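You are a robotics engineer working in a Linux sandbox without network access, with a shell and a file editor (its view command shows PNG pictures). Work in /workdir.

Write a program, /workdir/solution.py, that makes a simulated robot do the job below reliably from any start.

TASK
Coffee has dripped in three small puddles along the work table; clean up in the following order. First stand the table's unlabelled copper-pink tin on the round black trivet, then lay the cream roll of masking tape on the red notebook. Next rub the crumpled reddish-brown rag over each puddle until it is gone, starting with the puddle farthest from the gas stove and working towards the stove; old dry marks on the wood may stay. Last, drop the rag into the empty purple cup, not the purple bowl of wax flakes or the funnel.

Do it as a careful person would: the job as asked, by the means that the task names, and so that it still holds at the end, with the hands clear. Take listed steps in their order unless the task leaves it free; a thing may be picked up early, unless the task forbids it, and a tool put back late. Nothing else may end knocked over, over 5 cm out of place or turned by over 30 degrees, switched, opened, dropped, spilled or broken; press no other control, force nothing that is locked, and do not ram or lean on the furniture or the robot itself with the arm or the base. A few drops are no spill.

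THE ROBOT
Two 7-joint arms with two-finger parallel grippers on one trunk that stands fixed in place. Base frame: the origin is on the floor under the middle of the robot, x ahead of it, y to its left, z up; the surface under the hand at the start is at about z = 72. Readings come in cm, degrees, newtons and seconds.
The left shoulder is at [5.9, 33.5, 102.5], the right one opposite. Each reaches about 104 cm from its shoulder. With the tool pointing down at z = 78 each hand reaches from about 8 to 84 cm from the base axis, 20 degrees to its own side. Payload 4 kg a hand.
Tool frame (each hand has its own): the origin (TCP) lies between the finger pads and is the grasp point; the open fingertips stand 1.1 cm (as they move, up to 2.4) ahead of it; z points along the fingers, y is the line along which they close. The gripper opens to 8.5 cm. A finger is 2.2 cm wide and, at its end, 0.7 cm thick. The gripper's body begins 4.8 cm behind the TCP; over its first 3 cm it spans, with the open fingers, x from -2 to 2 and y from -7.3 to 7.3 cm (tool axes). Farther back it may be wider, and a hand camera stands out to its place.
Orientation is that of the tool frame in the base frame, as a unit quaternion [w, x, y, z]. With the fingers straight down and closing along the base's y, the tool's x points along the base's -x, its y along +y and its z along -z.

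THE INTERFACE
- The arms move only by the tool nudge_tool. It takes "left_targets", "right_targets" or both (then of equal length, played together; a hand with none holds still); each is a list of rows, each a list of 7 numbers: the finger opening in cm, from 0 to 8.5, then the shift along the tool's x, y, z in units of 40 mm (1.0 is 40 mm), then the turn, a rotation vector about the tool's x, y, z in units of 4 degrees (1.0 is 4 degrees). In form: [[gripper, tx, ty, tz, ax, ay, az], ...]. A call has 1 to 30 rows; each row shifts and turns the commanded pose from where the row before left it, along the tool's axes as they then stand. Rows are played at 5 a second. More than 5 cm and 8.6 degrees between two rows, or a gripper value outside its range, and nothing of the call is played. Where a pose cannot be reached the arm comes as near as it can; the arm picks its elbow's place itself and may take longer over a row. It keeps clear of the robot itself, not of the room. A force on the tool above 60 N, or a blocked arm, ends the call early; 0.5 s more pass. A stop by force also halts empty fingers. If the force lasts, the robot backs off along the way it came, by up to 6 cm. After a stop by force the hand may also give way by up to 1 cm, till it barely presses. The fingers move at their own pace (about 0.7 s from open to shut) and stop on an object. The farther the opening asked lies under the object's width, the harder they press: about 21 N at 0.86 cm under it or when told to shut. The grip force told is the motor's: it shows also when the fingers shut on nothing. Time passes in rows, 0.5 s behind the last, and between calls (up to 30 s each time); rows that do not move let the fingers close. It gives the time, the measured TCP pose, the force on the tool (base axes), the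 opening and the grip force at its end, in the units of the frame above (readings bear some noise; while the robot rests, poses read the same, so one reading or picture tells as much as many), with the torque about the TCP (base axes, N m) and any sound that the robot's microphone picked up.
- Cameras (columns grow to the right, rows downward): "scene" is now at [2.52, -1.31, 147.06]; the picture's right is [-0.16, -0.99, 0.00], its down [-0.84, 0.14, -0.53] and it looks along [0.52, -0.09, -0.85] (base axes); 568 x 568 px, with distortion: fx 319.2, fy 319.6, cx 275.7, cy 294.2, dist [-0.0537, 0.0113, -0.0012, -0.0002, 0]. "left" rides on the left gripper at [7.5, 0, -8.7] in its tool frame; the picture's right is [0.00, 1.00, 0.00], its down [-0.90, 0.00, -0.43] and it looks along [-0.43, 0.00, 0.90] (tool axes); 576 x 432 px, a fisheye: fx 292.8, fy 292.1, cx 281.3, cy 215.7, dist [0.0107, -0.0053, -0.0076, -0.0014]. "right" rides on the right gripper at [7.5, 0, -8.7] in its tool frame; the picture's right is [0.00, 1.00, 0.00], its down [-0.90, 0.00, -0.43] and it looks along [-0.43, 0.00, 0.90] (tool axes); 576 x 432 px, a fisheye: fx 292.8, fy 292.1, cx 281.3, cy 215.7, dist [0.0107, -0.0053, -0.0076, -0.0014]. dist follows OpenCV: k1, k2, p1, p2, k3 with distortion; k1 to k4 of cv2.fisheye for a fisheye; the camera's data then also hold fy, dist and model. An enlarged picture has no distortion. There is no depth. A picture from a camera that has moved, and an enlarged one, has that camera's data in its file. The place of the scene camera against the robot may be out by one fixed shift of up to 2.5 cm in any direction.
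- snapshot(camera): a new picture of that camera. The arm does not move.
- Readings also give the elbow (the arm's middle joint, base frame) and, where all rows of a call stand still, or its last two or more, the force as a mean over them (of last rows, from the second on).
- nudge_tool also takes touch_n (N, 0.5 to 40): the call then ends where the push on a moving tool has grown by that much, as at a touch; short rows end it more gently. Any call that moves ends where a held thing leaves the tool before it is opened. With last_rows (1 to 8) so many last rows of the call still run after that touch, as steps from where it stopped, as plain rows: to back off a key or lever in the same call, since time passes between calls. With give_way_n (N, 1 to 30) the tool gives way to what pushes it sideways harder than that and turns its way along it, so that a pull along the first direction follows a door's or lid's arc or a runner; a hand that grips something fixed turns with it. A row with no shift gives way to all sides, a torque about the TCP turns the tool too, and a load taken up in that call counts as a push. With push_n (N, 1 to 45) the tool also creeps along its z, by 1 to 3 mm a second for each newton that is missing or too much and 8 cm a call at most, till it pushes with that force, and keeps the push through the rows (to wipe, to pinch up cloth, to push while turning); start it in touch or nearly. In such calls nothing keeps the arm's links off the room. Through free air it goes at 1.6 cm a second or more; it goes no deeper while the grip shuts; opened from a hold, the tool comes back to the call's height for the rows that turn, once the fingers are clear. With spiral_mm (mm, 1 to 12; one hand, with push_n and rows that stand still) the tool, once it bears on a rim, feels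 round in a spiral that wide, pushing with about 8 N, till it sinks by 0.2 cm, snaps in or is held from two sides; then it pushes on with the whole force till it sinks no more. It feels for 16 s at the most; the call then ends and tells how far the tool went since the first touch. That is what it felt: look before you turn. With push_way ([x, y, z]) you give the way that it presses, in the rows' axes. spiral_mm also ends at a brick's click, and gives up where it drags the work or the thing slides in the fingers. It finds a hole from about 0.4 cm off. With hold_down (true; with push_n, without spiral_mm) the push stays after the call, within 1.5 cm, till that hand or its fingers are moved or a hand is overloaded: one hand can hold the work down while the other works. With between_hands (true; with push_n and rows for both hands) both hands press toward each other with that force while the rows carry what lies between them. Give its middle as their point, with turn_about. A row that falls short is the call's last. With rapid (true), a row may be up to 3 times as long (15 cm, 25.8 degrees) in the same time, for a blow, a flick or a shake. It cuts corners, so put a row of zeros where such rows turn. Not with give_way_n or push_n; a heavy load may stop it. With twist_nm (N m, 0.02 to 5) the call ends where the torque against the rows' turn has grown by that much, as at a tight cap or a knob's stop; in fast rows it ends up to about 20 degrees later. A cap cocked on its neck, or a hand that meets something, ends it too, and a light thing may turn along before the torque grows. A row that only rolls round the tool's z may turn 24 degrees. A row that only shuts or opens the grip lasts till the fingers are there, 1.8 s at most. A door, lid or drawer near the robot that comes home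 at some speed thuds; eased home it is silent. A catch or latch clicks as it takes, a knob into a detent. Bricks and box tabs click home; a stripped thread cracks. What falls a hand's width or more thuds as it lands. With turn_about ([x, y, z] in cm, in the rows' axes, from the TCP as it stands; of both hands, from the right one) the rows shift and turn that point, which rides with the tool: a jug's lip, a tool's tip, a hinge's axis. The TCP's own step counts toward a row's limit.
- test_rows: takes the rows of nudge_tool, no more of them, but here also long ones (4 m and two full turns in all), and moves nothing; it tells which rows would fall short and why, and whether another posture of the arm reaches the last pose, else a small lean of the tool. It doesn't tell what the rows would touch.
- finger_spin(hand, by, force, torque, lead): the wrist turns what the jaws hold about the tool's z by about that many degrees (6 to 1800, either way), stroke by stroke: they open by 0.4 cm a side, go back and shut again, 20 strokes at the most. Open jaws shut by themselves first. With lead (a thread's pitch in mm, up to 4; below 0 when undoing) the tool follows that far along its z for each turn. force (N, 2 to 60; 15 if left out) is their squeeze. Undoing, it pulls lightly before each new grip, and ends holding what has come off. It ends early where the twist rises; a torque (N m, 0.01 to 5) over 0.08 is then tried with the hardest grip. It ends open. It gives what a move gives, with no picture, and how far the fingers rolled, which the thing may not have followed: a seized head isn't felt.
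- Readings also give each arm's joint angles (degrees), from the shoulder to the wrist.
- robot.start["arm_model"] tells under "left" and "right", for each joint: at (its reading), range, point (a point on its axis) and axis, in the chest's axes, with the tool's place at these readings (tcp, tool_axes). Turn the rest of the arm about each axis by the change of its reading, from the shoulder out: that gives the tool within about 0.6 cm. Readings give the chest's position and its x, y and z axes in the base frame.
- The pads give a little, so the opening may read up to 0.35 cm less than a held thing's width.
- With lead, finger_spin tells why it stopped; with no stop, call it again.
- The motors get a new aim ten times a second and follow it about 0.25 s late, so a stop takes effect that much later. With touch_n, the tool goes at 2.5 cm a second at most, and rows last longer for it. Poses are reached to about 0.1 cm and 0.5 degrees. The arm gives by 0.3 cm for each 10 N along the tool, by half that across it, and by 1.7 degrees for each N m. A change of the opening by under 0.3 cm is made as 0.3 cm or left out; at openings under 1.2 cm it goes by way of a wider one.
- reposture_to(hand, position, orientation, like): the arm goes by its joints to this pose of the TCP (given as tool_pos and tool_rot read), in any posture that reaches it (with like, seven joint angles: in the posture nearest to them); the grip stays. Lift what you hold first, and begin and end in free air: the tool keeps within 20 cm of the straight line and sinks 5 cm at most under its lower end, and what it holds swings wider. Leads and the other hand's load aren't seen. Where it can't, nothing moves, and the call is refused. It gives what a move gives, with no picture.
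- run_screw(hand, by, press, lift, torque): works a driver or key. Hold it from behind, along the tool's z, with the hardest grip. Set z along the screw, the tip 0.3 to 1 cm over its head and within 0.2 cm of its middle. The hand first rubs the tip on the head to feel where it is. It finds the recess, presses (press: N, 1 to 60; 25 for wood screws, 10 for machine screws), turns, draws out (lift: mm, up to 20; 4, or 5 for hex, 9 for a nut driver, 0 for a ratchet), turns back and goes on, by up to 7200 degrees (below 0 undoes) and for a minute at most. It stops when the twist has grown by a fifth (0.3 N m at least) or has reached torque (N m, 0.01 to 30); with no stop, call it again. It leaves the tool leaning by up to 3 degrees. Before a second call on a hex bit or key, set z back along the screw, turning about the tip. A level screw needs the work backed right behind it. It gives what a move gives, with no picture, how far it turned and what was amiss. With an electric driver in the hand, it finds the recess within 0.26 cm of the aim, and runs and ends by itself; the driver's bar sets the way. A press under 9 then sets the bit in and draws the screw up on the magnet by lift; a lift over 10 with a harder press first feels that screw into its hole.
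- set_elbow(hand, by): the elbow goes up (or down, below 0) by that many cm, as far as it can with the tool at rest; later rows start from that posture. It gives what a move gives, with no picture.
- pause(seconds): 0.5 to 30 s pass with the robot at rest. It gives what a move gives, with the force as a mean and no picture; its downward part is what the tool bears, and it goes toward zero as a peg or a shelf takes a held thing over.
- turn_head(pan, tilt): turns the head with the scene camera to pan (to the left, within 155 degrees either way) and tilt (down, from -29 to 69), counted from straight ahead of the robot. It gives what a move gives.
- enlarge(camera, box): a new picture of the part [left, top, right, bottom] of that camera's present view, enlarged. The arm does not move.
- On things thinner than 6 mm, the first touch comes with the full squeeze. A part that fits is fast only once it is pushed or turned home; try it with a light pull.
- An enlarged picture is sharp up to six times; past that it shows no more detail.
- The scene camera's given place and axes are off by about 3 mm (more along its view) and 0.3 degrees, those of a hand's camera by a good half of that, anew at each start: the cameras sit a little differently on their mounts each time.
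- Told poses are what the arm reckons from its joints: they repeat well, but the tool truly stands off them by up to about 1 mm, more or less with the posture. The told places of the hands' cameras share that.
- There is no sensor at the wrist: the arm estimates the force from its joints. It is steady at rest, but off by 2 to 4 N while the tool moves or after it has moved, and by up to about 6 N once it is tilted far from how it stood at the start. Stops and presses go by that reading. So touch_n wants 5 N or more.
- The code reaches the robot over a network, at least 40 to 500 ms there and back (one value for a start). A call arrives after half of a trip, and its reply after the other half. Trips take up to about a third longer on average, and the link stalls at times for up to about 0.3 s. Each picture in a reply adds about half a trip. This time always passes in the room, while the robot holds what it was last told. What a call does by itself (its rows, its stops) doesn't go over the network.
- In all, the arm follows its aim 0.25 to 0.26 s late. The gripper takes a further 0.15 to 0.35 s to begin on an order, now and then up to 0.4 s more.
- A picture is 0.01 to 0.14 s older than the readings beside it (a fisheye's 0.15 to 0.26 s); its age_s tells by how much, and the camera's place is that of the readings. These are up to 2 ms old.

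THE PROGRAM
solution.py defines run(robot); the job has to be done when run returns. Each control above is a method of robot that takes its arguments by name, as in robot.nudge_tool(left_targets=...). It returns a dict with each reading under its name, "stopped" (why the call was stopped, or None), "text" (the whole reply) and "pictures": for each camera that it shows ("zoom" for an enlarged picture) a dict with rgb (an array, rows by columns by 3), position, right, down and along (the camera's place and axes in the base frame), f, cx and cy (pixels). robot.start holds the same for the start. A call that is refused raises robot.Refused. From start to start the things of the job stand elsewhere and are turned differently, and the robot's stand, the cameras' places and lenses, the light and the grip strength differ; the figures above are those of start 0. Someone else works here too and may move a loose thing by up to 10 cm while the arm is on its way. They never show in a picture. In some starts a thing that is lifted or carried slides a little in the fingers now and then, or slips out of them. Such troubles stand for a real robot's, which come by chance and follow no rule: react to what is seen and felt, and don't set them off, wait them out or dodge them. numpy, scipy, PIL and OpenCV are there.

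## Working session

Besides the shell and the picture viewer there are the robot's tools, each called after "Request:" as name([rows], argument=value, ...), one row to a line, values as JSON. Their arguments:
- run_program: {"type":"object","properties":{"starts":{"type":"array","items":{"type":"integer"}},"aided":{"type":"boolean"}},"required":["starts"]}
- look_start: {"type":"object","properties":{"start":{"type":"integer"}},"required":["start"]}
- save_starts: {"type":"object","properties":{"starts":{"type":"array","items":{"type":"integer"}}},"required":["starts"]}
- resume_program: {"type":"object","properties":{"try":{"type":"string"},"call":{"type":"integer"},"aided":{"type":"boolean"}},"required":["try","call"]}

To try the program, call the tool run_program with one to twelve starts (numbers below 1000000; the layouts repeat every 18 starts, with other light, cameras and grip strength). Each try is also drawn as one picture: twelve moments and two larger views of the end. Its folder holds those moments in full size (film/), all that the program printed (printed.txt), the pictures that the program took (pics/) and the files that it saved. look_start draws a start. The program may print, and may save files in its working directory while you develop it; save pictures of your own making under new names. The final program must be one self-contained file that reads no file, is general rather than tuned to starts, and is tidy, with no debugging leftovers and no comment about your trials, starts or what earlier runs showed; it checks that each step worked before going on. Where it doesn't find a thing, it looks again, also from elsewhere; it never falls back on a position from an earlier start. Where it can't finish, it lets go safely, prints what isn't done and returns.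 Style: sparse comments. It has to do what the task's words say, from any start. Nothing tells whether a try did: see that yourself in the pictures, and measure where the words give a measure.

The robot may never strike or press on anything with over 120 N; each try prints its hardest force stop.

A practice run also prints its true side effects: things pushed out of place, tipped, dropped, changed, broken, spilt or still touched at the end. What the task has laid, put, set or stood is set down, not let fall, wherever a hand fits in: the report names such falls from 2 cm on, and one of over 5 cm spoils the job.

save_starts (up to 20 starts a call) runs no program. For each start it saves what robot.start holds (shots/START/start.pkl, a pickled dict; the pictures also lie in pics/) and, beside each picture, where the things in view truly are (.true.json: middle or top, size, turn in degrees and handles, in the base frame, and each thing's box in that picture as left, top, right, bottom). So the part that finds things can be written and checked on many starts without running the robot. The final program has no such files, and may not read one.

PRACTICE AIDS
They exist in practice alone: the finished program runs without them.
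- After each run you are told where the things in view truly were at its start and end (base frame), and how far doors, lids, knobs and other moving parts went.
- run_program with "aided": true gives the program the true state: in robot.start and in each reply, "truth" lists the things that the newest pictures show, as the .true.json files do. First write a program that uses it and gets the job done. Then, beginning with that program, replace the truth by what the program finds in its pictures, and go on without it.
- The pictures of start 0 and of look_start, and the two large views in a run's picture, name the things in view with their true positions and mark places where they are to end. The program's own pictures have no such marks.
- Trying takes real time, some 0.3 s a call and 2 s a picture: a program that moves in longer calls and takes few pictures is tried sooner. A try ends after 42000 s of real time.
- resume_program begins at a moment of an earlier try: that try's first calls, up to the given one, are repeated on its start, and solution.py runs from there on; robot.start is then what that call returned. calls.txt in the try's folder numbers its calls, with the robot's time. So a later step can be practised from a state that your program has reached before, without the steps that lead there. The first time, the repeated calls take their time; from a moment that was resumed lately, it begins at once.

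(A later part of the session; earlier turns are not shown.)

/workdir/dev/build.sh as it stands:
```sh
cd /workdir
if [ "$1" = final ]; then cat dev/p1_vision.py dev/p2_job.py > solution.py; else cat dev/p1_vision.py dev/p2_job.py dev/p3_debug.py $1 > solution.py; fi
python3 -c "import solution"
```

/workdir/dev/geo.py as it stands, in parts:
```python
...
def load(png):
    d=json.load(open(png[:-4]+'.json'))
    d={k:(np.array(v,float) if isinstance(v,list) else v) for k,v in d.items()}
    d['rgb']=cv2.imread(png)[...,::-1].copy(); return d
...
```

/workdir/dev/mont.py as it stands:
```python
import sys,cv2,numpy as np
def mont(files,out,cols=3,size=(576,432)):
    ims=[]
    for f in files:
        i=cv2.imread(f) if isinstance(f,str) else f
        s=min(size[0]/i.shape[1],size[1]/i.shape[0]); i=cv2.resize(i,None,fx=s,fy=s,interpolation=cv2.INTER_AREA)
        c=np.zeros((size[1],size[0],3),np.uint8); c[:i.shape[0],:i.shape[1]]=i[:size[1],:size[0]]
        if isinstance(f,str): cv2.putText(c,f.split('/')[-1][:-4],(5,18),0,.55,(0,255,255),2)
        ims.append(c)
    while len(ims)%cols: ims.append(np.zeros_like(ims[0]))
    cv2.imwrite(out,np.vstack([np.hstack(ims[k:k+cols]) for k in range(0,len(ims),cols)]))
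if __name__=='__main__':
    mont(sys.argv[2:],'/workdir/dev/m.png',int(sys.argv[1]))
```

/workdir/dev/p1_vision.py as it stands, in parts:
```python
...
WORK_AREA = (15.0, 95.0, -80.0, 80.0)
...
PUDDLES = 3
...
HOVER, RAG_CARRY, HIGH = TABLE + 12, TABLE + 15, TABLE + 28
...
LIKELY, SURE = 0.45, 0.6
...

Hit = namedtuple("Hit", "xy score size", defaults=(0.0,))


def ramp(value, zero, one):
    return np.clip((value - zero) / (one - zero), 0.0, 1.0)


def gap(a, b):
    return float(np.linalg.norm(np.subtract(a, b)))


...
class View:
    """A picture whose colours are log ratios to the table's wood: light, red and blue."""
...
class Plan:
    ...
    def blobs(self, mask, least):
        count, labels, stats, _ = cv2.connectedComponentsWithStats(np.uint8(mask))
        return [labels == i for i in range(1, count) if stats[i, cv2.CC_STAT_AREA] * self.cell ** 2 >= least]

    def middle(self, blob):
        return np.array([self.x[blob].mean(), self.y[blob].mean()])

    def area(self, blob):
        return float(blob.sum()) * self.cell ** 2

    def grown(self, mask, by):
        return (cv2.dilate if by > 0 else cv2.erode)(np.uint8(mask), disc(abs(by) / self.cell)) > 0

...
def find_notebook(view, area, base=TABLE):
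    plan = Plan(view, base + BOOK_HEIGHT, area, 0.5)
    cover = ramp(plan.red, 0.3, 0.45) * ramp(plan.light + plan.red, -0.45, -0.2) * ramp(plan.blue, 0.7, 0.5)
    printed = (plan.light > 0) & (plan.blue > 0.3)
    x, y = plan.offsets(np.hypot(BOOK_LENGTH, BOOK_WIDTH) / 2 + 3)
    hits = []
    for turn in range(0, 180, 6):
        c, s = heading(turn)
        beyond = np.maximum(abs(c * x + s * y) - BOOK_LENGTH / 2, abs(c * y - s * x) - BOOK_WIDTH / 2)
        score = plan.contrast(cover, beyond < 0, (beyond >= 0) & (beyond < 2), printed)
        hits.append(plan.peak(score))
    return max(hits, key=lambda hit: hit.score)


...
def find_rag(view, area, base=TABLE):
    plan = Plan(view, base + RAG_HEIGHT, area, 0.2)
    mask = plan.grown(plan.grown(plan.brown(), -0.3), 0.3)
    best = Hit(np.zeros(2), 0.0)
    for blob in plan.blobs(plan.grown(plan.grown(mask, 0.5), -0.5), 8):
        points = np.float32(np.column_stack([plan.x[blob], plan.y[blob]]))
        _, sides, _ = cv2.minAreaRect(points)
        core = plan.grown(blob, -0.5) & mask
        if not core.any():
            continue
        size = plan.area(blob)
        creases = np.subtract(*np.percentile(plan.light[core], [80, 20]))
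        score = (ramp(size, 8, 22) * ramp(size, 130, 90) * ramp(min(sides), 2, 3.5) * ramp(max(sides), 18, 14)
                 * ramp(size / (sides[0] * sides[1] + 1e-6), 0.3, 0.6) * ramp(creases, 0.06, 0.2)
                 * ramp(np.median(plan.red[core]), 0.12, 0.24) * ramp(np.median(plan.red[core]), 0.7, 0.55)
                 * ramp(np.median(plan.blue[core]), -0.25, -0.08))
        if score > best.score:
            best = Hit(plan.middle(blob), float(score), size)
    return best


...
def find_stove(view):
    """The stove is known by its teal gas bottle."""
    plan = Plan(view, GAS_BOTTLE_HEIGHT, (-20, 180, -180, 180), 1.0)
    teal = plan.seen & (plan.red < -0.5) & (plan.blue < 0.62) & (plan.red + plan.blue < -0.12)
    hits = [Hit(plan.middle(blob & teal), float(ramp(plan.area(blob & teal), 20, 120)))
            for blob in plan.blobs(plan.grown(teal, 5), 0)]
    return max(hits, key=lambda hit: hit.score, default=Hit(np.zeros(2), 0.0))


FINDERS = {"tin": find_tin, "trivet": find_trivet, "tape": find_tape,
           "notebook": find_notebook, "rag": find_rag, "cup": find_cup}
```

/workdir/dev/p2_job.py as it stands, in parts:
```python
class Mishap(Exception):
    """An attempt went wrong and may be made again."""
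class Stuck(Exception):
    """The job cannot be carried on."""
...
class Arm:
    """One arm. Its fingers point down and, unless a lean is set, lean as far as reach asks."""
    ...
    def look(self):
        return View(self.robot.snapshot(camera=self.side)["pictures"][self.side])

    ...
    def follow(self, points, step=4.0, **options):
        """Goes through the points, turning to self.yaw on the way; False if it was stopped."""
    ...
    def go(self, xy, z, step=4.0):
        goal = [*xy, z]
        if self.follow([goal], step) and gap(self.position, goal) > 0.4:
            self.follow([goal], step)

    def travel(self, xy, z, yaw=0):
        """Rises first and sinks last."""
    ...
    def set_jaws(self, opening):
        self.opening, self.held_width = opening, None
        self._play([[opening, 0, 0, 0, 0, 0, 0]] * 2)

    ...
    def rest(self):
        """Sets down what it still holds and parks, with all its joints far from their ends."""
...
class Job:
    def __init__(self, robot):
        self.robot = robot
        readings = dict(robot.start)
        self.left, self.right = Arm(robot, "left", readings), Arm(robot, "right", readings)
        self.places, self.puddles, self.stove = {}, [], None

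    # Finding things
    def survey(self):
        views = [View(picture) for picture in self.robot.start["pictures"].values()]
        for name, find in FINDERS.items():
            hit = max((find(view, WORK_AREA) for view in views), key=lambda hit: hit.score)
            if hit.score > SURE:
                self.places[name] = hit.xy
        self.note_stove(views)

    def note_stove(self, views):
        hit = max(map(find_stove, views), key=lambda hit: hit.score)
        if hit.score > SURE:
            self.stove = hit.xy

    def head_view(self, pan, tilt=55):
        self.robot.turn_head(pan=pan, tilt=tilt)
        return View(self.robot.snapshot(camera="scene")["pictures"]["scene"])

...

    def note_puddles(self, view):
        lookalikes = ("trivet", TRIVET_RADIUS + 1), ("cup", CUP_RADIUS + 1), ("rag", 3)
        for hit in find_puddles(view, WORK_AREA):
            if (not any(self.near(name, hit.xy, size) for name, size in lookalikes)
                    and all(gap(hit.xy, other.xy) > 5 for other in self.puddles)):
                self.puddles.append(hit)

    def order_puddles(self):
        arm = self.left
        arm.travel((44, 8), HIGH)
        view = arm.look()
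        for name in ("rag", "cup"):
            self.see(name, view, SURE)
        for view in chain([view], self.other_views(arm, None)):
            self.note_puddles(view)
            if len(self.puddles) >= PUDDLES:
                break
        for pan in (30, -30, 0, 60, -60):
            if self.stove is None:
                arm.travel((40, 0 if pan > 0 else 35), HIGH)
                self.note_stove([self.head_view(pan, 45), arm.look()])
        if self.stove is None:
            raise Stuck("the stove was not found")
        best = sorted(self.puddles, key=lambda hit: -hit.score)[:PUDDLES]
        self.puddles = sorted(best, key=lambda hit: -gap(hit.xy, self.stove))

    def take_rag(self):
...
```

View /workdir/dev/m.png

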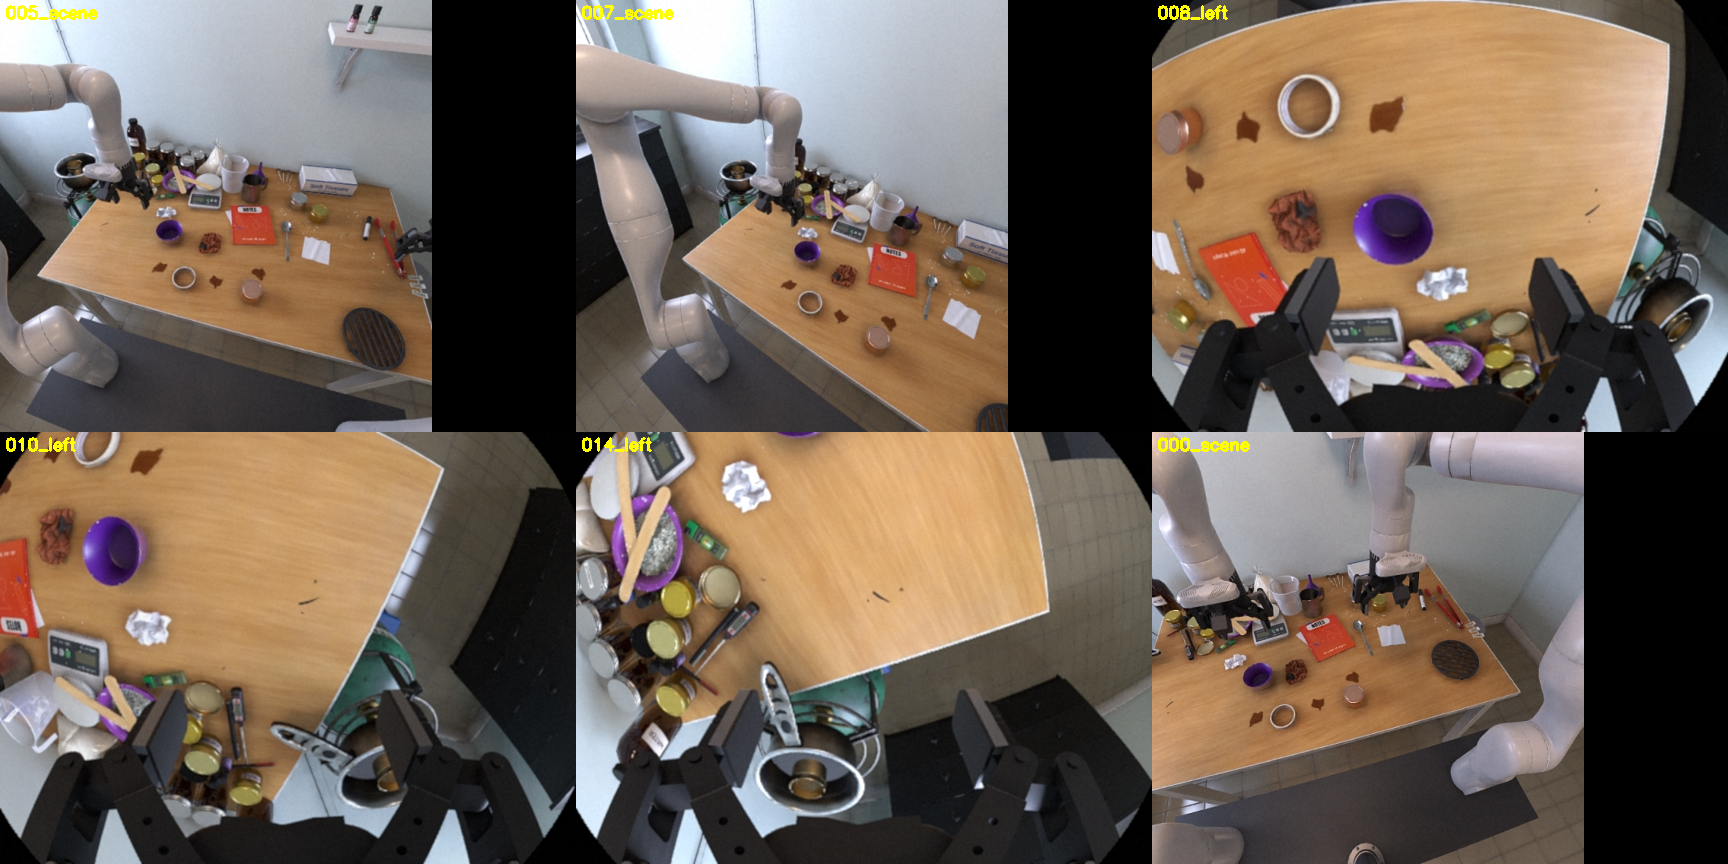

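```bash
cd /workdir; python3 - <<'E'
s=open('dev/p2_job.py').read()
def rep(a,b):
    global s
    assert s.count(a)==1,(a,s.count(a)); s=s.replace(a,b)
rep('''        self.places, self.puddles, self.stove = {}, [], None
''','''        self.first_views = [View(picture) for picture in robot.start["pictures"].values()]
        self.places, self.puddles = {}, []
''')
rep('''        views = [View(picture) for picture in self.robot.start["pictures"].values()]
        for name, find in FINDERS.items():
            hit = max((find(view, WORK_AREA) for view in views), key=lambda hit: hit.score)
            if hit.score > SURE:
                self.places[name] = hit.xy
        self.note_stove(views)

    def note_stove(self, views):
        hit = max(map(find_stove, views), key=lambda hit: hit.score)
        if hit.score > SURE:
            self.stove = hit.xy
''','''        for name, find in FINDERS.items():
            hit = best(find(view, WORK_AREA) for view in self.first_views)
            if hit.score > SURE:
                self.places[name] = hit.xy
''')
rep('''    def note_puddles(self, view):''','''    def stove_views(self):
        yield from self.first_views
        for arm, side in (self.left, 1), (self.right, -1):
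            arm.rest()
            yield self.head_view(30 * side, 45)
            arm.travel((50, 55 * side), HIGH + 5, 20 * side)
            yield self.head_view(40 * side, 45)
            yield arm.look()
            arm.rest()

    def stove_place(self):
        hit = NOTHING
        for view in self.stove_views():
            hit = best([hit, find_stove(view)])
            if hit.score > SURE:
                break
        if hit.score < 0.15:
            raise Stuck("the stove was not found")
        return hit.xy

    def note_puddles(self, view):''')
rep('''        arm = self.left
        arm.travel((44, 8), HIGH)
''','''        arm, stove = self.left, self.stove_place()
        arm.travel((44, 8), HIGH)
''')
rep('''        for pan in (30, -30, 0, 60, -60):
            if self.stove is None:
                arm.travel((40, 0 if pan > 0 else 35), HIGH)
                self.note_stove([self.head_view(pan, 45), arm.look()])
        if self.stove is None:
            raise Stuck("the stove was not found")
        best = sorted(self.puddles, key=lambda hit: -hit.score)[:PUDDLES]
        self.puddles = sorted(best, key=lambda hit: -gap(hit.xy, self.stove))
''','''        likeliest = sorted(self.puddles, key=lambda hit: -hit.score)[:PUDDLES]
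        self.puddles = sorted(likeliest, key=lambda hit: -gap(hit.xy, stove))
''')
open('dev/p2_job.py','w').write(s)
s=open('dev/p1_vision.py').read()
rep('''defaults=(0.0,))
''','''defaults=(0.0,))
NOTHING = Hit(np.zeros(2), 0.0)


def best(hits):
    return max(hits, key=lambda hit: hit.score, default=NOTHING)
''')
rep("    return max(hits, key=lambda hit: hit.score)\n","    return best(hits)\n")
rep("    best = Hit(np.zeros(2), 0.0)\n    for blob","    hits = []\n    for blob")
rep('''        if score > best.score:
            best = Hit(plan.middle(blob), float(score), size)
    return best
''','''        hits.append(Hit(plan.middle(blob), float(score), size))
    return best(hits)
''')
rep('''    hits = [Hit(plan.middle(blob & teal), float(ramp(plan.area(blob & teal), 20, 120)))
            for blob in plan.blobs(plan.grown(teal, 5), 0)]
    return max(hits, key=lambda hit: hit.score, default=Hit(np.zeros(2), 0.0))
''','''    return best(Hit(plan.middle(blob & teal), float(ramp(plan.area(blob & teal), 20, 120)))
                for blob in plan.blobs(plan.grown(teal, 5), 0))
''')
open('dev/p1_vision.py','w').write(s)
E
cat > dev/mkinj.py <<'E'
# writes dev/t_inj.py: practice-only faults, chosen by the start's hand position
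import pickle,sys
def make(scen):
    key={tuple(pickle.load(open(f'/workdir/shots/{i}/start.pkl','rb'))['left_tool_pos']):v for i,v in scen.items()}
    open('/workdir/dev/t_inj.py','w').write('''

_SCEN = %r
_run2 = run
def run(robot):
    sc = dict(_SCEN[tuple(robot.start["left_tool_pos"])])
    drops = {k: list(v) for k, v in sc.get("drop", {}).items()}   # name -> [(carry number, cm before the goal)]
    count = {}
    real_carry, real_locate, real_views = Arm.carry, Job.locate, Job.stove_views
    state = {"cup": False}
    def carry(arm, way, z, step):
        name = "tin" if arm.held_width > 5 else "tape" if arm.held_width > 0.45 and z < 82 else "cup" if state["cup"] else "rag"
        count[name] = count.get(name, 0) + 1
        todo = drops.get(name)
        if not todo or todo[0][0] != count[name]:
            return real_carry(arm, way, z, step)
        d = todo.pop(0)[1]
        if abs(arm.z - z) > 0.5: arm.go(arm.xy, z, step)
        pts = [arm.xy] + list(way)
        dense = np.vstack([np.linspace(a, b, 200) for a, b in zip(pts, pts[1:])])
        at = lambda d: dense[np.argmin(abs(np.linalg.norm(dense - way[-1], axis=1) - d))]
        keep, w = arm.opening, arm.width
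        arm.held_width = None
        if name == "cup":
            arm.follow([[*at(d), z]], step); arm.set_jaws(3.0)
        else:
            rows = []
            play = arm._play; arm._play = lambda r, **o: rows.extend(r) or True
            arm.follow([[*at(d + 5), z], [*at(max(d - 1, 0)), z]], step); del arm._play
            for r in rows[-3:]: r[0] = min(w + 1.5, 8.5)
            play(rows)
        arm.set_jaws(keep)
        print("INJECTED drop of", name, "at", arm.position)
        raise Mishap("it slipped out of the fingers")
    Arm.carry = carry
    off = dict(sc.get("off", {}))
    def locate(job, arm, name, approach):
        state["cup"] = name == "cup"
        if name in off:
            o = off.pop(name)
            if o is None: job.places.pop(name, None)
            else: job.places[name] = job.places[name] + np.array(o, float)
        try: return real_locate(job, arm, name, approach)
        finally: state["cup"] = False
    Job.locate = locate
    if sc.get("stove"):
        def views(job):
            job.first_views = []; return real_views(job)
        Job.stove_views = views
    _run2(robot)
''' % key)
E
python3 - <<'E'
import sys; sys.path.insert(0,'/workdir/dev'); from mkinj import make
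make({
 0: dict(drop=dict(tin=[(1,22)],tape=[(1,18)],rag=[(1,8)],cup=[(1,4.5)])),
 14: dict(stove=1,drop=dict(tin=[(1,9.5)],tape=[(1,9)],rag=[(5,6)],cup=[(1,7)])),
 11: dict(stove=1,off=dict(tin=(9,4),trivet=(9,-4),tape=(-4,9),notebook=(-8,-6),rag=(-10,0),cup=(-10,0))),
 5: dict(stove=1,off=dict(tin=(-10,0),trivet=(-7,-7),tape=(10,0),notebook=(-3,9),rag=(7,-7),cup=(0,-10)),drop=dict(cup=[(3,3.5)])),
 2: dict(stove=1,drop=dict(tin=[(1,11),(2,7.5)],tape=[(1,25)],rag=[(9,3)],cup=[(1,5.5)])),
 9: dict(stove=1,off=dict(tin=None,trivet=None,tape=None,notebook=None,rag=None,cup=None)),
})
E
bash dev/build.sh dev/t_inj.py
```

```text
(no output)
```

Request:
run_program(starts=[0,14,11,5,2,9], aided=true)

```text
start 0: the program ran to its end; ended at 65 s after 46 calls; force stops 0; side effects: none; picture: runs/016_start0/film.png
truly, at the start (base frame, cm): empty tin middle [38.0, -3.0, 74.7], turned -90.0 degrees; trivet top [33.6, -41.2, 73.8], turned -164.0 degrees; masking tape roll middle [38.0, 20.0, 72.9], turned -90.0 degrees; notebook middle [68.8, 1.0, 72.3], turned -76.0 degrees; rag middle [55.0, 15.1, 72.8], its own corners [[50.5, 18.7, 72.5], [51.6, 11.7, 72.0], [59.0, 11.6, 72.5], [59.1, 18.4, 72.6]], 62% lying open; plastic cup middle [53.6, 30.9, 74.8], turned 169.0 degrees; tin lid middle [38.0, -3.0, 76.9], turned -90.0 degrees; fresh tissue middle [62.9, -25.0, 72.1], its own corners [[58.1, -19.5, 72.1], [57.0, -29.4, 72.0], [67.3, -30.5, 72.0], [68.2, -20.6, 72.0]], 100% lying open; spoon middle [64.0, -13.5, 72.9], turned 6.0 degrees; strip of masking tape middle [41.9, 21.3, 72.9], turned 108.0 degrees; tin lid middle [79.5, -25.0, 76.9], turned -50.0 degrees; notebook cover middle [68.8, 1.0, 72.6], turned to -0.0 degrees (shut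 0.0, open 178.0); crumpled tissue middle [65.5, 37.4, 72.9], its own corners [[62.8, 41.0, 72.6], [63.4, 34.7, 72.0], [68.2, 34.4, 72.0], [67.6, 39.9, 72.1]], 61% lying open; empty tin middle [79.5, -25.0, 74.7], turned -50.0 degrees; scale power button middle [75.7, 21.7, 74.4], slid to -0.0 (shut 0.0, open 0.1); scale tare button middle [76.0, 20.0, 74.4], slid to -0.0 (shut 0.0, open 0.1)
truly, at the end (base frame, cm): empty tin middle [18.7, -85.9, 2.7], turned -162.0 degrees; trivet top [33.6, -41.2, 73.8], turned -164.0 degrees; masking tape roll middle [38.0, 20.0, 72.9], turned -90.0 degrees; notebook middle [68.8, 1.0, 72.3], turned -76.0 degrees; rag middle [55.0, 15.1, 72.8], its own corners [[50.5, 18.7, 72.5], [51.6, 11.7, 72.0], [59.0, 11.6, 72.5], [59.1, 18.4, 72.6]], 62% lying open; plastic cup middle [53.6, 30.9, 74.8], turned 169.0 degrees; trivet middle [33.6, -41.2, 72.9], turned -164.0 degrees; strip of masking tape middle [41.9, 21.3, 72.9], turned 108.0 degrees; crumpled tissue middle [65.5, 37.4, 72.9], its own corners [[62.8, 41.0, 72.6], [63.4, 34.7, 72.0], [68.2, 34.4, 72.0], [67.6, 39.9, 72.1]], 61% lying open; tape label middle [53.0, -60.2, 72.2], turned -99.0 degrees; tape label middle [56.2, -60.2, 72.3], turned -86.0 degrees; fresh tissue middle [62.9, -25.0, 72.1], its own corners [[58.1, -19.5, 72.1], [57.0, -29.4, 72.0], [67.3, -30.5, 72.0], [68.2, -20.6, 72.0]], 100% lying open; tape label middle [59.4, -60.2, 72.2], turned -79.0 degrees; tongs middle [71.5, -52.5, 73.5], turned 4.0 degrees; lighter middle [74.4, 41.8, 72.6], turned -60.0 degrees; scale power button middle [75.7, 21.7, 74.4], slid to -0.0 (shut 0.0, open 0.1)
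truly, parts that move: notebook cover turns from 0 (shut) to 178 (open) degrees: -0 at the start, -0 to -0 on the way, -0 at the end; scale power button slides from 0 (shut) to 1 (open) mm: -0 at the start, -0 to -0 on the way, -0 at the end; scale tare button slides from 0 (shut) to 1 (open) mm: -0 at the start, -0 to -0 on the way, -0 at the end; scale light button slides from 0 (shut) to 1 (open) mm: -0 at the start, -0 to -0 on the way, -0 at the end; lighter button slides from 0 (shut) to 4 (open) mm: -0 at the start, -0 to -0 on the way, -0 at the end
#11 t=24.0 r [36.02, -19.86, 79.9] F[-0.5, 1.5, -2.0] w=5.62 g=0.0 q=[-20, 50, -66, 124, 60, 52, 95]   ['heard: thud, thud, thud']
INJECTED drop of tin at [ 36.02 -19.86  79.9 ]
Going for the tin again, as it slipped out of the fingers.
Stopped, as the tin was not found. Not done: tin on the trivet, tape on the notebook, puddles wiped, rag in the cup, last check

start 14: the program ran to its end; ended at 315 s after 188 calls; force stops 0; side effects: none; picture: runs/016_start14/film.png
truly, at the start (base frame, cm): empty tin middle [43.0, -13.0, 74.7], turned -90.0 degrees; trivet top [46.8, -44.6, 73.8], turned -111.0 degrees; masking tape roll middle [43.3, 11.2, 72.9], turned 123.0 degrees; notebook middle [73.8, -9.0, 72.3], turned -76.0 degrees; rag middle [60.0, 5.1, 72.8], its own corners [[55.5, 8.7, 72.5], [56.6, 1.7, 72.0], [64.0, 1.6, 72.5], [64.0, 8.4, 72.6]], 62% lying open; plastic cup middle [66.8, 40.3, 74.8], turned -168.0 degrees; tin lid middle [43.0, -13.0, 76.9], turned -90.0 degrees; strip of masking tape middle [40.7, 8.0, 72.9], turned -39.0 degrees; trivet middle [46.8, -44.6, 72.9], turned -111.0 degrees; fresh tissue middle [67.9, -35.0, 72.1], its own corners [[63.0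, -29.5, 72.1], [62.0, -39.4, 72.0], [72.3, -40.5, 72.0], [73.2, -30.6, 72.0]], 100% lying open; crumpled tissue middle [70.5, 27.4, 72.9], its own corners [[67.8, 31.0, 72.6], [68.4, 24.7, 72.0], [73.2, 24.4, 72.0], [72.6, 29.9, 72.1]], 61% lying open; spoon middle [69.0, -23.5, 72.9], turned 6.0 degrees; scale power button middle [80.7, 11.6, 74.4], slid to -0.0 (shut 0.0, open 0.1); scale tare button middle [81.0, 10.0, 74.4], slid to -0.0 (shut 0.0, open 0.1); notebook cover middle [73.8, -9.0, 72.6], turned to -0.0 degrees (shut 0.0, open 178.0); scale light button middle [81.2, 8.3, 74.4], slid to -0.0 (shut 0.0, open 0.1)
truly, at the end (base frame, cm): empty tin middle [47.0, -44.7, 76.5], turned -90.0 degrees; trivet top [46.8, -44.6, 73.8], turned -111.0 degrees; masking tape roll middle [74.4, -9.2, 73.6], turned 139.0 degrees; notebook middle [73.8, -9.0, 72.3], turned -75.0 degrees; rag middle [66.2, 40.1, 73.1], its own corners [[64.9, 42.3, 72.9], [64.2, 37.5, 75.5], [66.8, 40.7, 73.1], [68.5, 42.3, 72.5]], 20% lying open; plastic cup middle [66.8, 40.3, 74.8], turned -168.0 degrees; tin lid middle [47.0, -44.7, 78.7], turned -90.0 degrees; trivet middle [46.8, -44.6, 72.9], turned -111.0 degrees; fresh tissue middle [67.9, -35.0, 72.1], its own corners [[63.0, -29.5, 72.1], [62.0, -39.4, 72.0], [72.3, -40.5, 72.0], [73.2, -30.6, 72.0]], 100% lying open; crumpled tissue middle [70.5, 27.4, 72.9], its own corners [[67.8, 31.0, 72.6], [68.4, 24.7, 72.0], [73.2, 24.4, 72.0], [72.6, 29.9, 72.1]], 61% lying open; spoon middle [69.0, -23.5, 72.9], turned 6.0 degrees; tape label middle [58.0, -70.2, 72.2], turned -99.0 degrees; tape label middle [61.2, -70.2, 72.3], turned -86.0 degrees; lighter middle [79.4, 31.8, 72.6], turned -60.0 degrees
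truly, parts that move: scale power button slides from 0 (shut) to 1 (open) mm: -0 at the start, -0 to -0 on the way, -0 at the end; scale tare button slides from 0 (shut) to 1 (open) mm: -0 at the start, -0 to -0 on the way, -0 at the end; notebook cover turns from 0 (shut) to 178 (open) degrees: -0 at the start, -0 to -0 on the way, -0 at the end; scale light button slides from 0 (shut) to 1 (open) mm: -0 at the start, -0 to -0 on the way, -0 at the end; lighter button slides from 0 (shut) to 4 (open) mm: -0 at the start, -0 to -0 on the way, -0 at the end
INJECTED drop of tin at [ 45.68 -35.93  79.79]
Going for the tin again, as it slipped out of the fingers.
Done: tin on the trivet
INJECTED drop of tape at [65.74 -4.14 77.71]
Going for the tape again, as it slipped out of the fingers.
Done: tape on the notebook
INJECTED drop of rag at [48.43 -5.   86.96]
Going for the rag again, as it slipped out of the fingers.
Done: puddles wiped
INJECTED drop of cup at [62.51 34.4  90.94]
Going for the rag again, as it slipped out of the fingers.
Done: rag in the cup
Done: last check

start 11: the program ran to its end; ended at 224 s after 133 calls; force stops 0; side effects: none; picture: runs/016_start11/film.png
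truly, at the start (base frame, cm): empty tin middle [33.0, -13.0, 74.7], turned -90.0 degrees; trivet top [28.2, -39.5, 73.8], turned -164.0 degrees; masking tape roll middle [33.0, 10.0, 72.9], turned -90.0 degrees; notebook middle [63.8, -9.0, 72.3], turned -76.0 degrees; rag middle [50.0, 5.1, 72.8], its own corners [[45.5, 8.7, 72.5], [46.6, 1.7, 72.0], [54.0, 1.6, 72.5], [54.0, 8.4, 72.6]], 62% lying open; plastic cup middle [53.8, 38.3, 74.8], turned -89.0 degrees; tin lid middle [33.0, -13.0, 76.9], turned -90.0 degrees; spoon middle [59.0, -23.5, 72.9], turned 6.0 degrees; crumpled tissue middle [60.5, 27.4, 72.9], its own corners [[57.8, 31.0, 72.6], [58.4, 24.7, 72.0], [63.2, 24.4, 72.0], [62.6, 29.9, 72.1]], 61% lying open; strip of masking tape middle [36.9, 11.3, 72.9], turned 108.0 degrees; scale power button middle [70.7, 11.7, 74.4], slid to -0.0 (shut 0.0, open 0.1); fresh tissue middle [57.9, -35.0, 72.1], its own corners [[53.0, -29.5, 72.1], [52.0, -39.4, 72.0], [62.3, -40.5, 72.0], [63.2, -30.6, 72.0]], 100% lying open; scale tare button middle [71.0, 10.0, 74.4], slid to -0.0 (shut 0.0, open 0.1); scale light button middle [71.2, 8.3, 74.4], slid to -0.0 (shut 0.0, open 0.1); notebook cover middle [63.8, -9.0, 72.6], turned to -0.0 degrees (shut 0.0, open 178.0); wooden stick middle [78.4, 20.3, 76.5], turned -108.0 degrees
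truly, at the end (base frame, cm): empty tin middle [28.5, -39.7, 76.5], turned -90.0 degrees; trivet top [28.2, -39.5, 73.8], turned -164.0 degrees; masking tape roll middle [64.3, -8.9, 73.6], turned -87.0 degrees; notebook middle [63.9, -9.0, 72.3], turned -76.0 degrees; rag middle [53.8, 38.6, 73.8], its own corners [[52.2, 41.4, 75.4], [51.5, 35.7, 73.2], [56.7, 36.0, 74.3], [56.6, 40.6, 75.7]], 31% lying open; plastic cup middle [53.8, 38.3, 74.8], turned -89.0 degrees; tin lid middle [28.5, -39.7, 78.7], turned -90.0 degrees; trivet middle [28.2, -39.5, 72.9], turned -164.0 degrees; fresh tissue middle [57.9, -35.0, 72.1], its own corners [[53.0, -29.5, 72.1], [52.0, -39.4, 72.0], [62.3, -40.5, 72.0], [63.2, -30.6, 72.0]], 100% lying open; crumpled tissue middle [60.5, 27.4, 72.9], its own corners [[57.8, 31.0, 72.6], [58.4, 24.7, 72.0], [63.2, 24.4, 72.0], [62.6, 29.9, 72.1]], 61% lying open; spoon middle [59.0, -23.5, 72.9], turned 6.0 degrees; lighter middle [69.4, 31.8, 72.6], turned -60.0 degrees; tin lid middle [74.5, -35.0, 76.9], turned -50.0 degrees; tin lid middle [70.5, 39.6, 72.6], turned -90.0 degrees; probe thermometer middle [75.1, 48.0, 72.8], turned 22.0 degrees; lighter button middle [71.7, 29.0, 72.6], slid to -0.0 (shut 0.0, open 0.4)
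truly, parts that move: scale power button slides from 0 (shut) to 1 (open) mm: -0 at the start, -0 to -0 on the way, -0 at the end; scale tare button slides from 0 (shut) to 1 (open) mm: -0 at the start, -0 to -0 on the way, -0 at the end; scale light button slides from 0 (shut) to 1 (open) mm: -0 at the start, -0 to -0 on the way, -0 at the end; notebook cover turns from 0 (shut) to 178 (open) degrees: -0 at the start, -0 to -0 on the way, -0 at the end; lighter button slides from 0 (shut) to 4 (open) mm: -0 at the start, -0 to -0 on the way, -0 at the end
Done: tin on the trivet
Done: tape on the notebook
Done: puddles wiped
Done: rag in the cup
Done: last check

start 5: the program ran to its end; ended at 222 s after 141 calls; force stops 0; side effects: none; picture: runs/016_start5/film.png
truly, at the start (base frame, cm): empty tin middle [43.0, -3.0, 74.7], turned -90.0 degrees; trivet top [43.3, -25.1, 73.8], turned -101.0 degrees; masking tape roll middle [43.0, 20.0, 72.9], turned -90.0 degrees; notebook middle [73.8, 1.0, 72.3], turned -76.0 degrees; rag middle [60.0, 15.1, 72.8], its own corners [[55.5, 18.7, 72.5], [56.6, 11.7, 72.0], [64.0, 11.6, 72.5], [64.1, 18.4, 72.6]], 62% lying open; plastic cup middle [58.5, 30.9, 74.8], turned 66.0 degrees; tin lid middle [43.0, -3.0, 76.9], turned -90.0 degrees; strip of masking tape middle [46.9, 21.3, 72.9], turned 108.0 degrees; trivet middle [43.3, -25.1, 72.9], turned -101.0 degrees; crumpled tissue middle [70.5, 37.4, 72.9], its own corners [[67.8, 41.0, 72.6], [68.4, 34.7, 72.0], [73.2, 34.4, 72.0], [72.6, 39.9, 72.1]], 61% lying open; spoon middle [69.0, -13.5, 72.9], turned 6.0 degrees; fresh tissue middle [67.9, -25.0, 72.1], its own corners [[63.1, -19.5, 72.1], [62.0, -29.4, 72.0], [72.3, -30.5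, 72.0], [73.2, -20.6, 72.0]], 100% lying open; notebook cover middle [73.8, 1.0, 72.6], turned to -0.0 degrees (shut 0.0, open 178.0)
truly, at the end (base frame, cm): empty tin middle [43.2, -25.1, 76.5], turned -90.0 degrees; masking tape roll middle [74.1, 1.2, 73.6], turned -86.0 degrees; notebook middle [73.8, 1.0, 72.3], turned -75.0 degrees; rag middle [58.2, 30.1, 73.7], its own corners [[55.4, 31.9, 74.9], [56.0, 28.7, 74.3], [59.8, 27.8, 72.7], [60.8, 29.5, 72.5]], 20% lying open; plastic cup middle [58.5, 30.9, 74.8], turned 66.0 degrees; tin lid middle [43.2, -25.1, 78.7], turned -90.0 degrees; trivet middle [43.3, -25.1, 72.9], turned -101.0 degrees; strip of masking tape middle [48.0, 22.0, 72.0], turned 112.0 degrees; tape label middle [58.0, -60.2, 72.2], turned -99.0 degrees; crumpled tissue middle [70.5, 37.4, 72.9], its own corners [[67.8, 41.0, 72.6], [68.4, 34.7, 72.0], [73.2, 34.4, 72.0], [72.6, 39.9, 72.1]], 61% lying open; tape label middle [61.2, -60.2, 72.3], turned -86.0 degrees; fresh tissue middle [67.9, -25.0, 72.1], its own corners [[63.1, -19.5, 72.1], [62.0, -29.4, 72.0], [72.3, -30.5, 72.0], [73.2, -20.6, 72.0]], 100% lying open; tape label middle [64.4, -60.2, 72.2], turned -79.0 degrees; tongs middle [76.5, -52.5, 73.5], turned 4.0 degrees
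truly, parts that move: notebook cover turns from 0 (shut) to 178 (open) degrees: -0 at the start, -0 to -0 on the way, -0 at the end; scale light button slides from 0 (shut) to 1 (open) mm: -0 at the start, -0 to -0 on the way, -0 at the end; lighter button slides from 0 (shut) to 4 (open) mm: -0 at the start, -0 to -0 on the way, -0 at the end; scale tare button slides from 0 (shut) to 1 (open) mm: -0 at the start, -0 to -0 on the way, -0 at the end; scale power button slides from 0 (shut) to 1 (open) mm: -0 at the start, -0 to -0 on the way, -0 at the end
Done: tin on the trivet
Done: tape on the notebook
Done: puddles wiped
Done: rag in the cup
Done: last check

start 2: the program ran to its end; ended at 331 s after 204 calls; force stops 0; side effects: none; picture: runs/016_start2/film.png
truly, at the start (base frame, cm): empty tin middle [38.0, -8.0, 74.7], turned -90.0 degrees; trivet top [44.1, -49.3, 73.8], turned 59.0 degrees; masking tape roll middle [38.0, 16.0, 72.9], turned 147.0 degrees; notebook middle [68.8, -4.0, 72.3], turned -75.0 degrees; rag middle [55.0, 10.1, 72.8], its own corners [[50.5, 13.7, 72.5], [51.6, 6.7, 72.0], [59.0, 6.6, 72.5], [59.0, 13.4, 72.6]], 62% lying open; plastic cup middle [53.7, 22.5, 74.8], turned -45.0 degrees; tin lid middle [38.0, -8.0, 76.9], turned -90.0 degrees; strip of masking tape middle [36.9, 12.0, 72.9], turned -15.0 degrees; crumpled tissue middle [65.5, 32.4, 72.9], its own corners [[62.8, 36.0, 72.6], [63.4, 29.7, 72.0], [68.2, 29.4, 72.0], [67.6, 34.9, 72.1]], 61% lying open; scale power button middle [75.7, 16.7, 74.4], slid to -0.0 (shut 0.0, open 0.1); scale tare button middle [76.0, 15.0, 74.4], slid to -0.0 (shut 0.0, open 0.1); lighter middle [74.4, 36.8, 72.6], turned -60.0 degrees; scale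 light button middle [76.2, 13.3, 74.4], slid to -0.0 (shut 0.0, open 0.1); fresh tissue middle [62.9, -30.0, 72.1], its own corners [[58.1, -24.5, 72.1], [57.0, -34.4, 72.0], [67.3, -35.5, 72.0], [68.2, -25.5, 72.0]], 100% lying open; spoon middle [64.0, -18.5, 72.9], turned 6.0 degrees; wooden stick middle [83.4, 25.3, 76.5], turned -108.0 degrees
truly, at the end (base frame, cm): empty tin middle [44.0, -49.3, 76.5], turned -79.0 degrees; trivet top [44.1, -49.3, 73.8], turned 59.0 degrees; masking tape roll middle [68.6, -4.5, 73.6], turned 143.0 degrees; notebook middle [68.9, -4.0, 72.3], turned -75.0 degrees; rag middle [54.2, 22.0, 73.4], its own corners [[52.3, 23.8, 73.3], [55.5, 22.2, 72.4], [54.6, 20.1, 74.0], [51.3, 20.5, 72.6]], 16% lying open; plastic cup middle [53.9, 22.4, 74.8], turned -45.0 degrees; tin lid middle [44.0, -49.3, 78.7], turned -79.0 degrees; trivet middle [44.1, -49.3, 72.9], turned 59.0 degrees; crumpled tissue middle [65.5, 32.4, 72.9], its own corners [[62.8, 36.0, 72.6], [63.4, 29.7, 72.0], [68.2, 29.4, 72.0], [67.6, 34.9, 72.1]], 61% lying open; fresh tissue middle [62.9, -30.0, 72.1], its own corners [[58.1, -24.5, 72.1], [57.0, -34.4, 72.0], [67.3, -35.5, 72.0], [68.2, -25.5, 72.0]], 100% lying open; tape label middle [53.0, -65.2, 72.2], turned -99.0 degrees; tape label middle [56.2, -65.2, 72.3], turned -86.0 degrees; tape label middle [59.4, -65.2, 72.2], turned -79.0 degrees; lighter middle [74.4, 36.8, 72.6], turned -60.0 degrees; tongs middle [71.5, -57.5, 73.5], turned 4.0 degrees; spoon middle [64.0, -18.5, 72.9], turned 6.0 degrees
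truly, parts that move: scale power button slides from 0 (shut) to 1 (open) mm: -0 at the start, -0 to -0 on the way, -0 at the end; scale tare button slides from 0 (shut) to 1 (open) mm: -0 at the start, -0 to -0 on the way, -0 at the end; scale light button slides from 0 (shut) to 1 (open) mm: -0 at the start, -0 to -0 on the way, -0 at the end; notebook cover turns from 0 (shut) to 178 (open) degrees: -0 at the start, -0 to -0 on the way, -0 at the end; lighter button slides from 0 (shut) to 4 (open) mm: -0 at the start, -0 to -0 on the way, -0 at the end
INJECTED drop of tin at [ 42.63 -39.57  79.64]
Going for the tin again, as it slipped out of the fingers.
INJECTED drop of tin at [ 42.61 -43.08  79.83]
Going for the tin again, as it slipped out of the fingers.
Done: tin on the trivet
INJECTED drop of tape at [46.52  8.72 77.68]
Going for the tape again, as it slipped out of the fingers.
Done: tape on the notebook
INJECTED drop of rag at [40.18 22.98 86.96]
Going for the rag again, as it slipped out of the fingers.
Done: puddles wiped
INJECTED drop of cup at [48.36 24.18 91.1 ]
Going for the rag again, as it slipped out of the fingers.
Done: rag in the cup
Done: last check

start 9: the program ran to its end; ended at 219 s after 136 calls; force stops 0; side effects: none; picture: runs/016_start9/film.png
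truly, at the start (base frame, cm): empty tin middle [33.0, -13.0, 74.7], turned -90.0 degrees; trivet top [39.8, -43.8, 73.8], turned -179.0 degrees; masking tape roll middle [33.0, 10.0, 72.9], turned -90.0 degrees; notebook middle [63.8, -9.0, 72.3], turned -76.0 degrees; rag middle [50.0, 5.1, 72.8], its own corners [[45.5, 8.7, 72.5], [46.6, 1.7, 72.0], [54.0, 1.6, 72.5], [54.0, 8.4, 72.6]], 62% lying open; plastic cup middle [49.6, 21.3, 74.8], turned -115.0 degrees; crumpled tissue middle [60.5, 27.4, 72.9], its own corners [[57.8, 31.0, 72.6], [58.4, 24.7, 72.0], [63.2, 24.4, 72.0], [62.6, 29.9, 72.1]], 61% lying open; strip of masking tape middle [36.9, 11.3, 72.9], turned 108.0 degrees; scale power button middle [70.7, 11.7, 74.4], slid to -0.0 (shut 0.0, open 0.1); lighter middle [69.4, 31.8, 72.6], turned -60.0 degrees; scale tare button middle [71.0, 10.0, 74.4], slid to -0.0 (shut 0.0, open 0.1); scale light button middle [71.2, 8.3, 74.4], slid to -0.0 (shut 0.0, open 0.1); wooden stick middle [78.4, 20.3, 76.5], turned -108.0 degrees; tin lid middle [33.0, -13.0, 76.9], turned -90.0 degrees; wooden stick middle [78.6, 27.8, 76.5], turned -148.0 degrees; trivet middle [39.8, -43.8, 72.9], turned -179.0 degrees
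truly, at the end (base frame, cm): empty tin middle [39.8, -43.7, 76.5], turned -90.0 degrees; masking tape roll middle [63.9, -9.1, 73.6], turned -81.0 degrees; notebook middle [63.8, -9.0, 72.3], turned -76.0 degrees; rag middle [49.4, 21.7, 73.7], its own corners [[48.1, 24.4, 75.9], [47.4, 18.8, 74.4], [51.5, 18.4, 73.5], [51.9, 23.4, 73.9]], 31% lying open; plastic cup middle [49.6, 21.4, 74.8], turned -115.0 degrees; tin lid middle [39.8, -43.7, 78.7], turned -90.0 degrees; trivet middle [39.8, -43.8, 72.9], turned -179.0 degrees; fresh tissue middle [57.9, -35.0, 72.1], its own corners [[53.0, -29.5, 72.1], [52.0, -39.4, 72.0], [62.3, -40.5, 72.0], [63.2, -30.6, 72.0]], 100% lying open; crumpled tissue middle [60.5, 27.4, 72.9], its own corners [[57.8, 31.0, 72.6], [58.4, 24.7, 72.0], [63.2, 24.4, 72.0], [62.6, 29.9, 72.1]], 61% lying open; spoon middle [59.0, -23.5, 72.9], turned 6.0 degrees; strip of masking tape middle [38.1, 12.5, 72.0], turned 117.0 degrees; lighter middle [69.4, 31.8, 72.6], turned -60.0 degrees; tin lid middle [74.5, -35.0, 76.9], turned -50.0 degrees; tin lid middle [70.5, 39.6, 72.6], turned -90.0 degrees; probe thermometer middle [75.1, 48.0, 72.8], turned 22.0 degrees; empty tin middle [74.5, -35.0, 74.7], turned -50.0 degrees
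truly, parts that move: scale power button slides from 0 (shut) to 1 (open) mm: -0 at the start, -0 to -0 on the way, -0 at the end; scale tare button slides from 0 (shut) to 1 (open) mm: -0 at the start, -0 to -0 on the way, -0 at the end; scale light button slides from 0 (shut) to 1 (open) mm: -0 at the start, -0 to -0 on the way, -0 at the end; notebook cover turns from 0 (shut) to 178 (open) degrees: -0 at the start, -0 to -0 on the way, -0 at the end; lighter button slides from 0 (shut) to 4 (open) mm: -0 at the start, -0 to -0 on the way, -0 at the end
Done: tin on the trivet
Done: tape on the notebook
Done: puddles wiped
Done: rag in the cup
Done: last check
```

```bash
cd /workdir; grep -v "see \|find_" runs/016_start0/detail.txt | sed -n 5,16p | cut -c1-150; python3 - <<'E'
import json
for l in list(open('runs/016_start0/log.jsonl'))[:4]:
    r=json.loads(l); print(r['n'],r['read'].get('time'),[(t['name'],t.get('centre'),{k:v for k,v in t.items() if k not in('name','centre','box')}) for t in r['truth'] if t['name']=='empty tin' and t['centre'][0]<65])
E
ls runs/016_start0/film; python3 dev/mont.py 4 $(ls runs/016_start0/film/*.png | sed -n '4,7p')
```

```text
#6 t=14.2 r [38.11, -2.96, 80.0] F[0.1, -0.1, 0.1] w=8.53 g=0.1 q=[5, 56, -63, 103, 56, 60, 88]   
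#7 t=17.1 r [38.15, -2.94, 75.88] F[-0.9, -0.3, 0.4] w=8.53 g=0.0 q=[7, 60, -58, 104, 61, 55, 85] {'touch_n': 6}  
#8 t=18.5 r [38.14, -2.93, 75.88] F[-1.1, -0.3, 0.8] w=6.7 g=20.7 q=[7, 60, -58, 104, 61, 55, 85]   
#9 t=19.5 r [38.09, -2.96, 79.86] F[0.2, -0.7, -1.9] w=6.7 g=20.3 q=[5, 56, -62, 103, 56, 59, 88]   
#10 t=22.1 r [36.02, -19.87, 79.9] F[-0.3, 1.3, -1.0] w=8.21 g=0.0 q=[-20, 50, -66, 124, 60, 52, 95]   
#11 t=24.0 r [36.02, -19.86, 79.9] F[-0.5, 1.5, -2.0] w=5.62 g=0.0 q=[-20, 50, -66, 124, 60, 52, 95]   ['heard: thud, thud, thud']
#12 t=25.6 r [36.02, -19.86, 79.9] F[-0.2, 1.0, -0.9] w=8.5 g=0.0 q=[-20, 50, -66, 124, 60, 52, 95]   
#13 t=26.6 r [35.99, -19.85, 83.96] F[-1.3, -0.8, -2.7] w=8.5 g=0.0 q=[-24, 46, -72, 122, 53, 56, 100]   
#14 t=27.8 r [36.04, -19.84, 88.04] F[-0.8, 0.3, -1.6] w=8.5 g=0.1 q=[-27, 41, -78, 120, 48, 60, 103]   
#15 t=29.8 r [44.05, -39.95, 100.05] F[-0.5, 0.7, -2.0] w=8.5 g=0.0 q=[-61, 45, -93, 98, 45, 86, 143]   
#16 t=30.7 r [44.04, -39.97, 100.04] F[-0.1, 1.1, -1.5] w=8.5 g=0.0 q=[-60, 46, -94, 98, 46, 87, 141] REST  
#17 t=32.7 r [35.99, -19.9, 90.97] F[-0.7, -1.2, -1.6] w=8.5 g=0.0 q=[-30, 40, -83, 118, 45, 65, 105]   
5 12.8 [('empty tin', [38.0, -3.0, 74.7], {'size': [6.5, 6.5, 5.3], 'yaw': -90.0, 'tilt': 0, 'foot_top_z': [72.0, 77.3]})]
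19 33.8 [('empty tin', [18.7, -85.9, 2.7], {'size': [6.5, 6.5, 5.3], 'yaw': -162.0, 'tilt': 0, 'foot_top_z': [0.0, 5.3]})]
21 35.4 [('empty tin', [18.7, -85.9, 2.7], {'size': [6.5, 6.5, 5.3], 'yaw': -162.0, 'tilt': 0, 'foot_top_z': [0.0, 5.3]})]
24 37.6 [('empty tin', [18.7, -85.9, 2.7], {'size': [6.5, 6.5, 5.3], 'yaw': -162.0, 'tilt': 0, 'foot_top_z': [0.0, 5.3]})]
00_0s.png
01_6s.png
02_17s.png
03_22s.png
04_34s.png
05_36s.png
06_41s.png
07_46s.png
08_51s.png
09_56s.png
10_61s.png
11_65s.png
```

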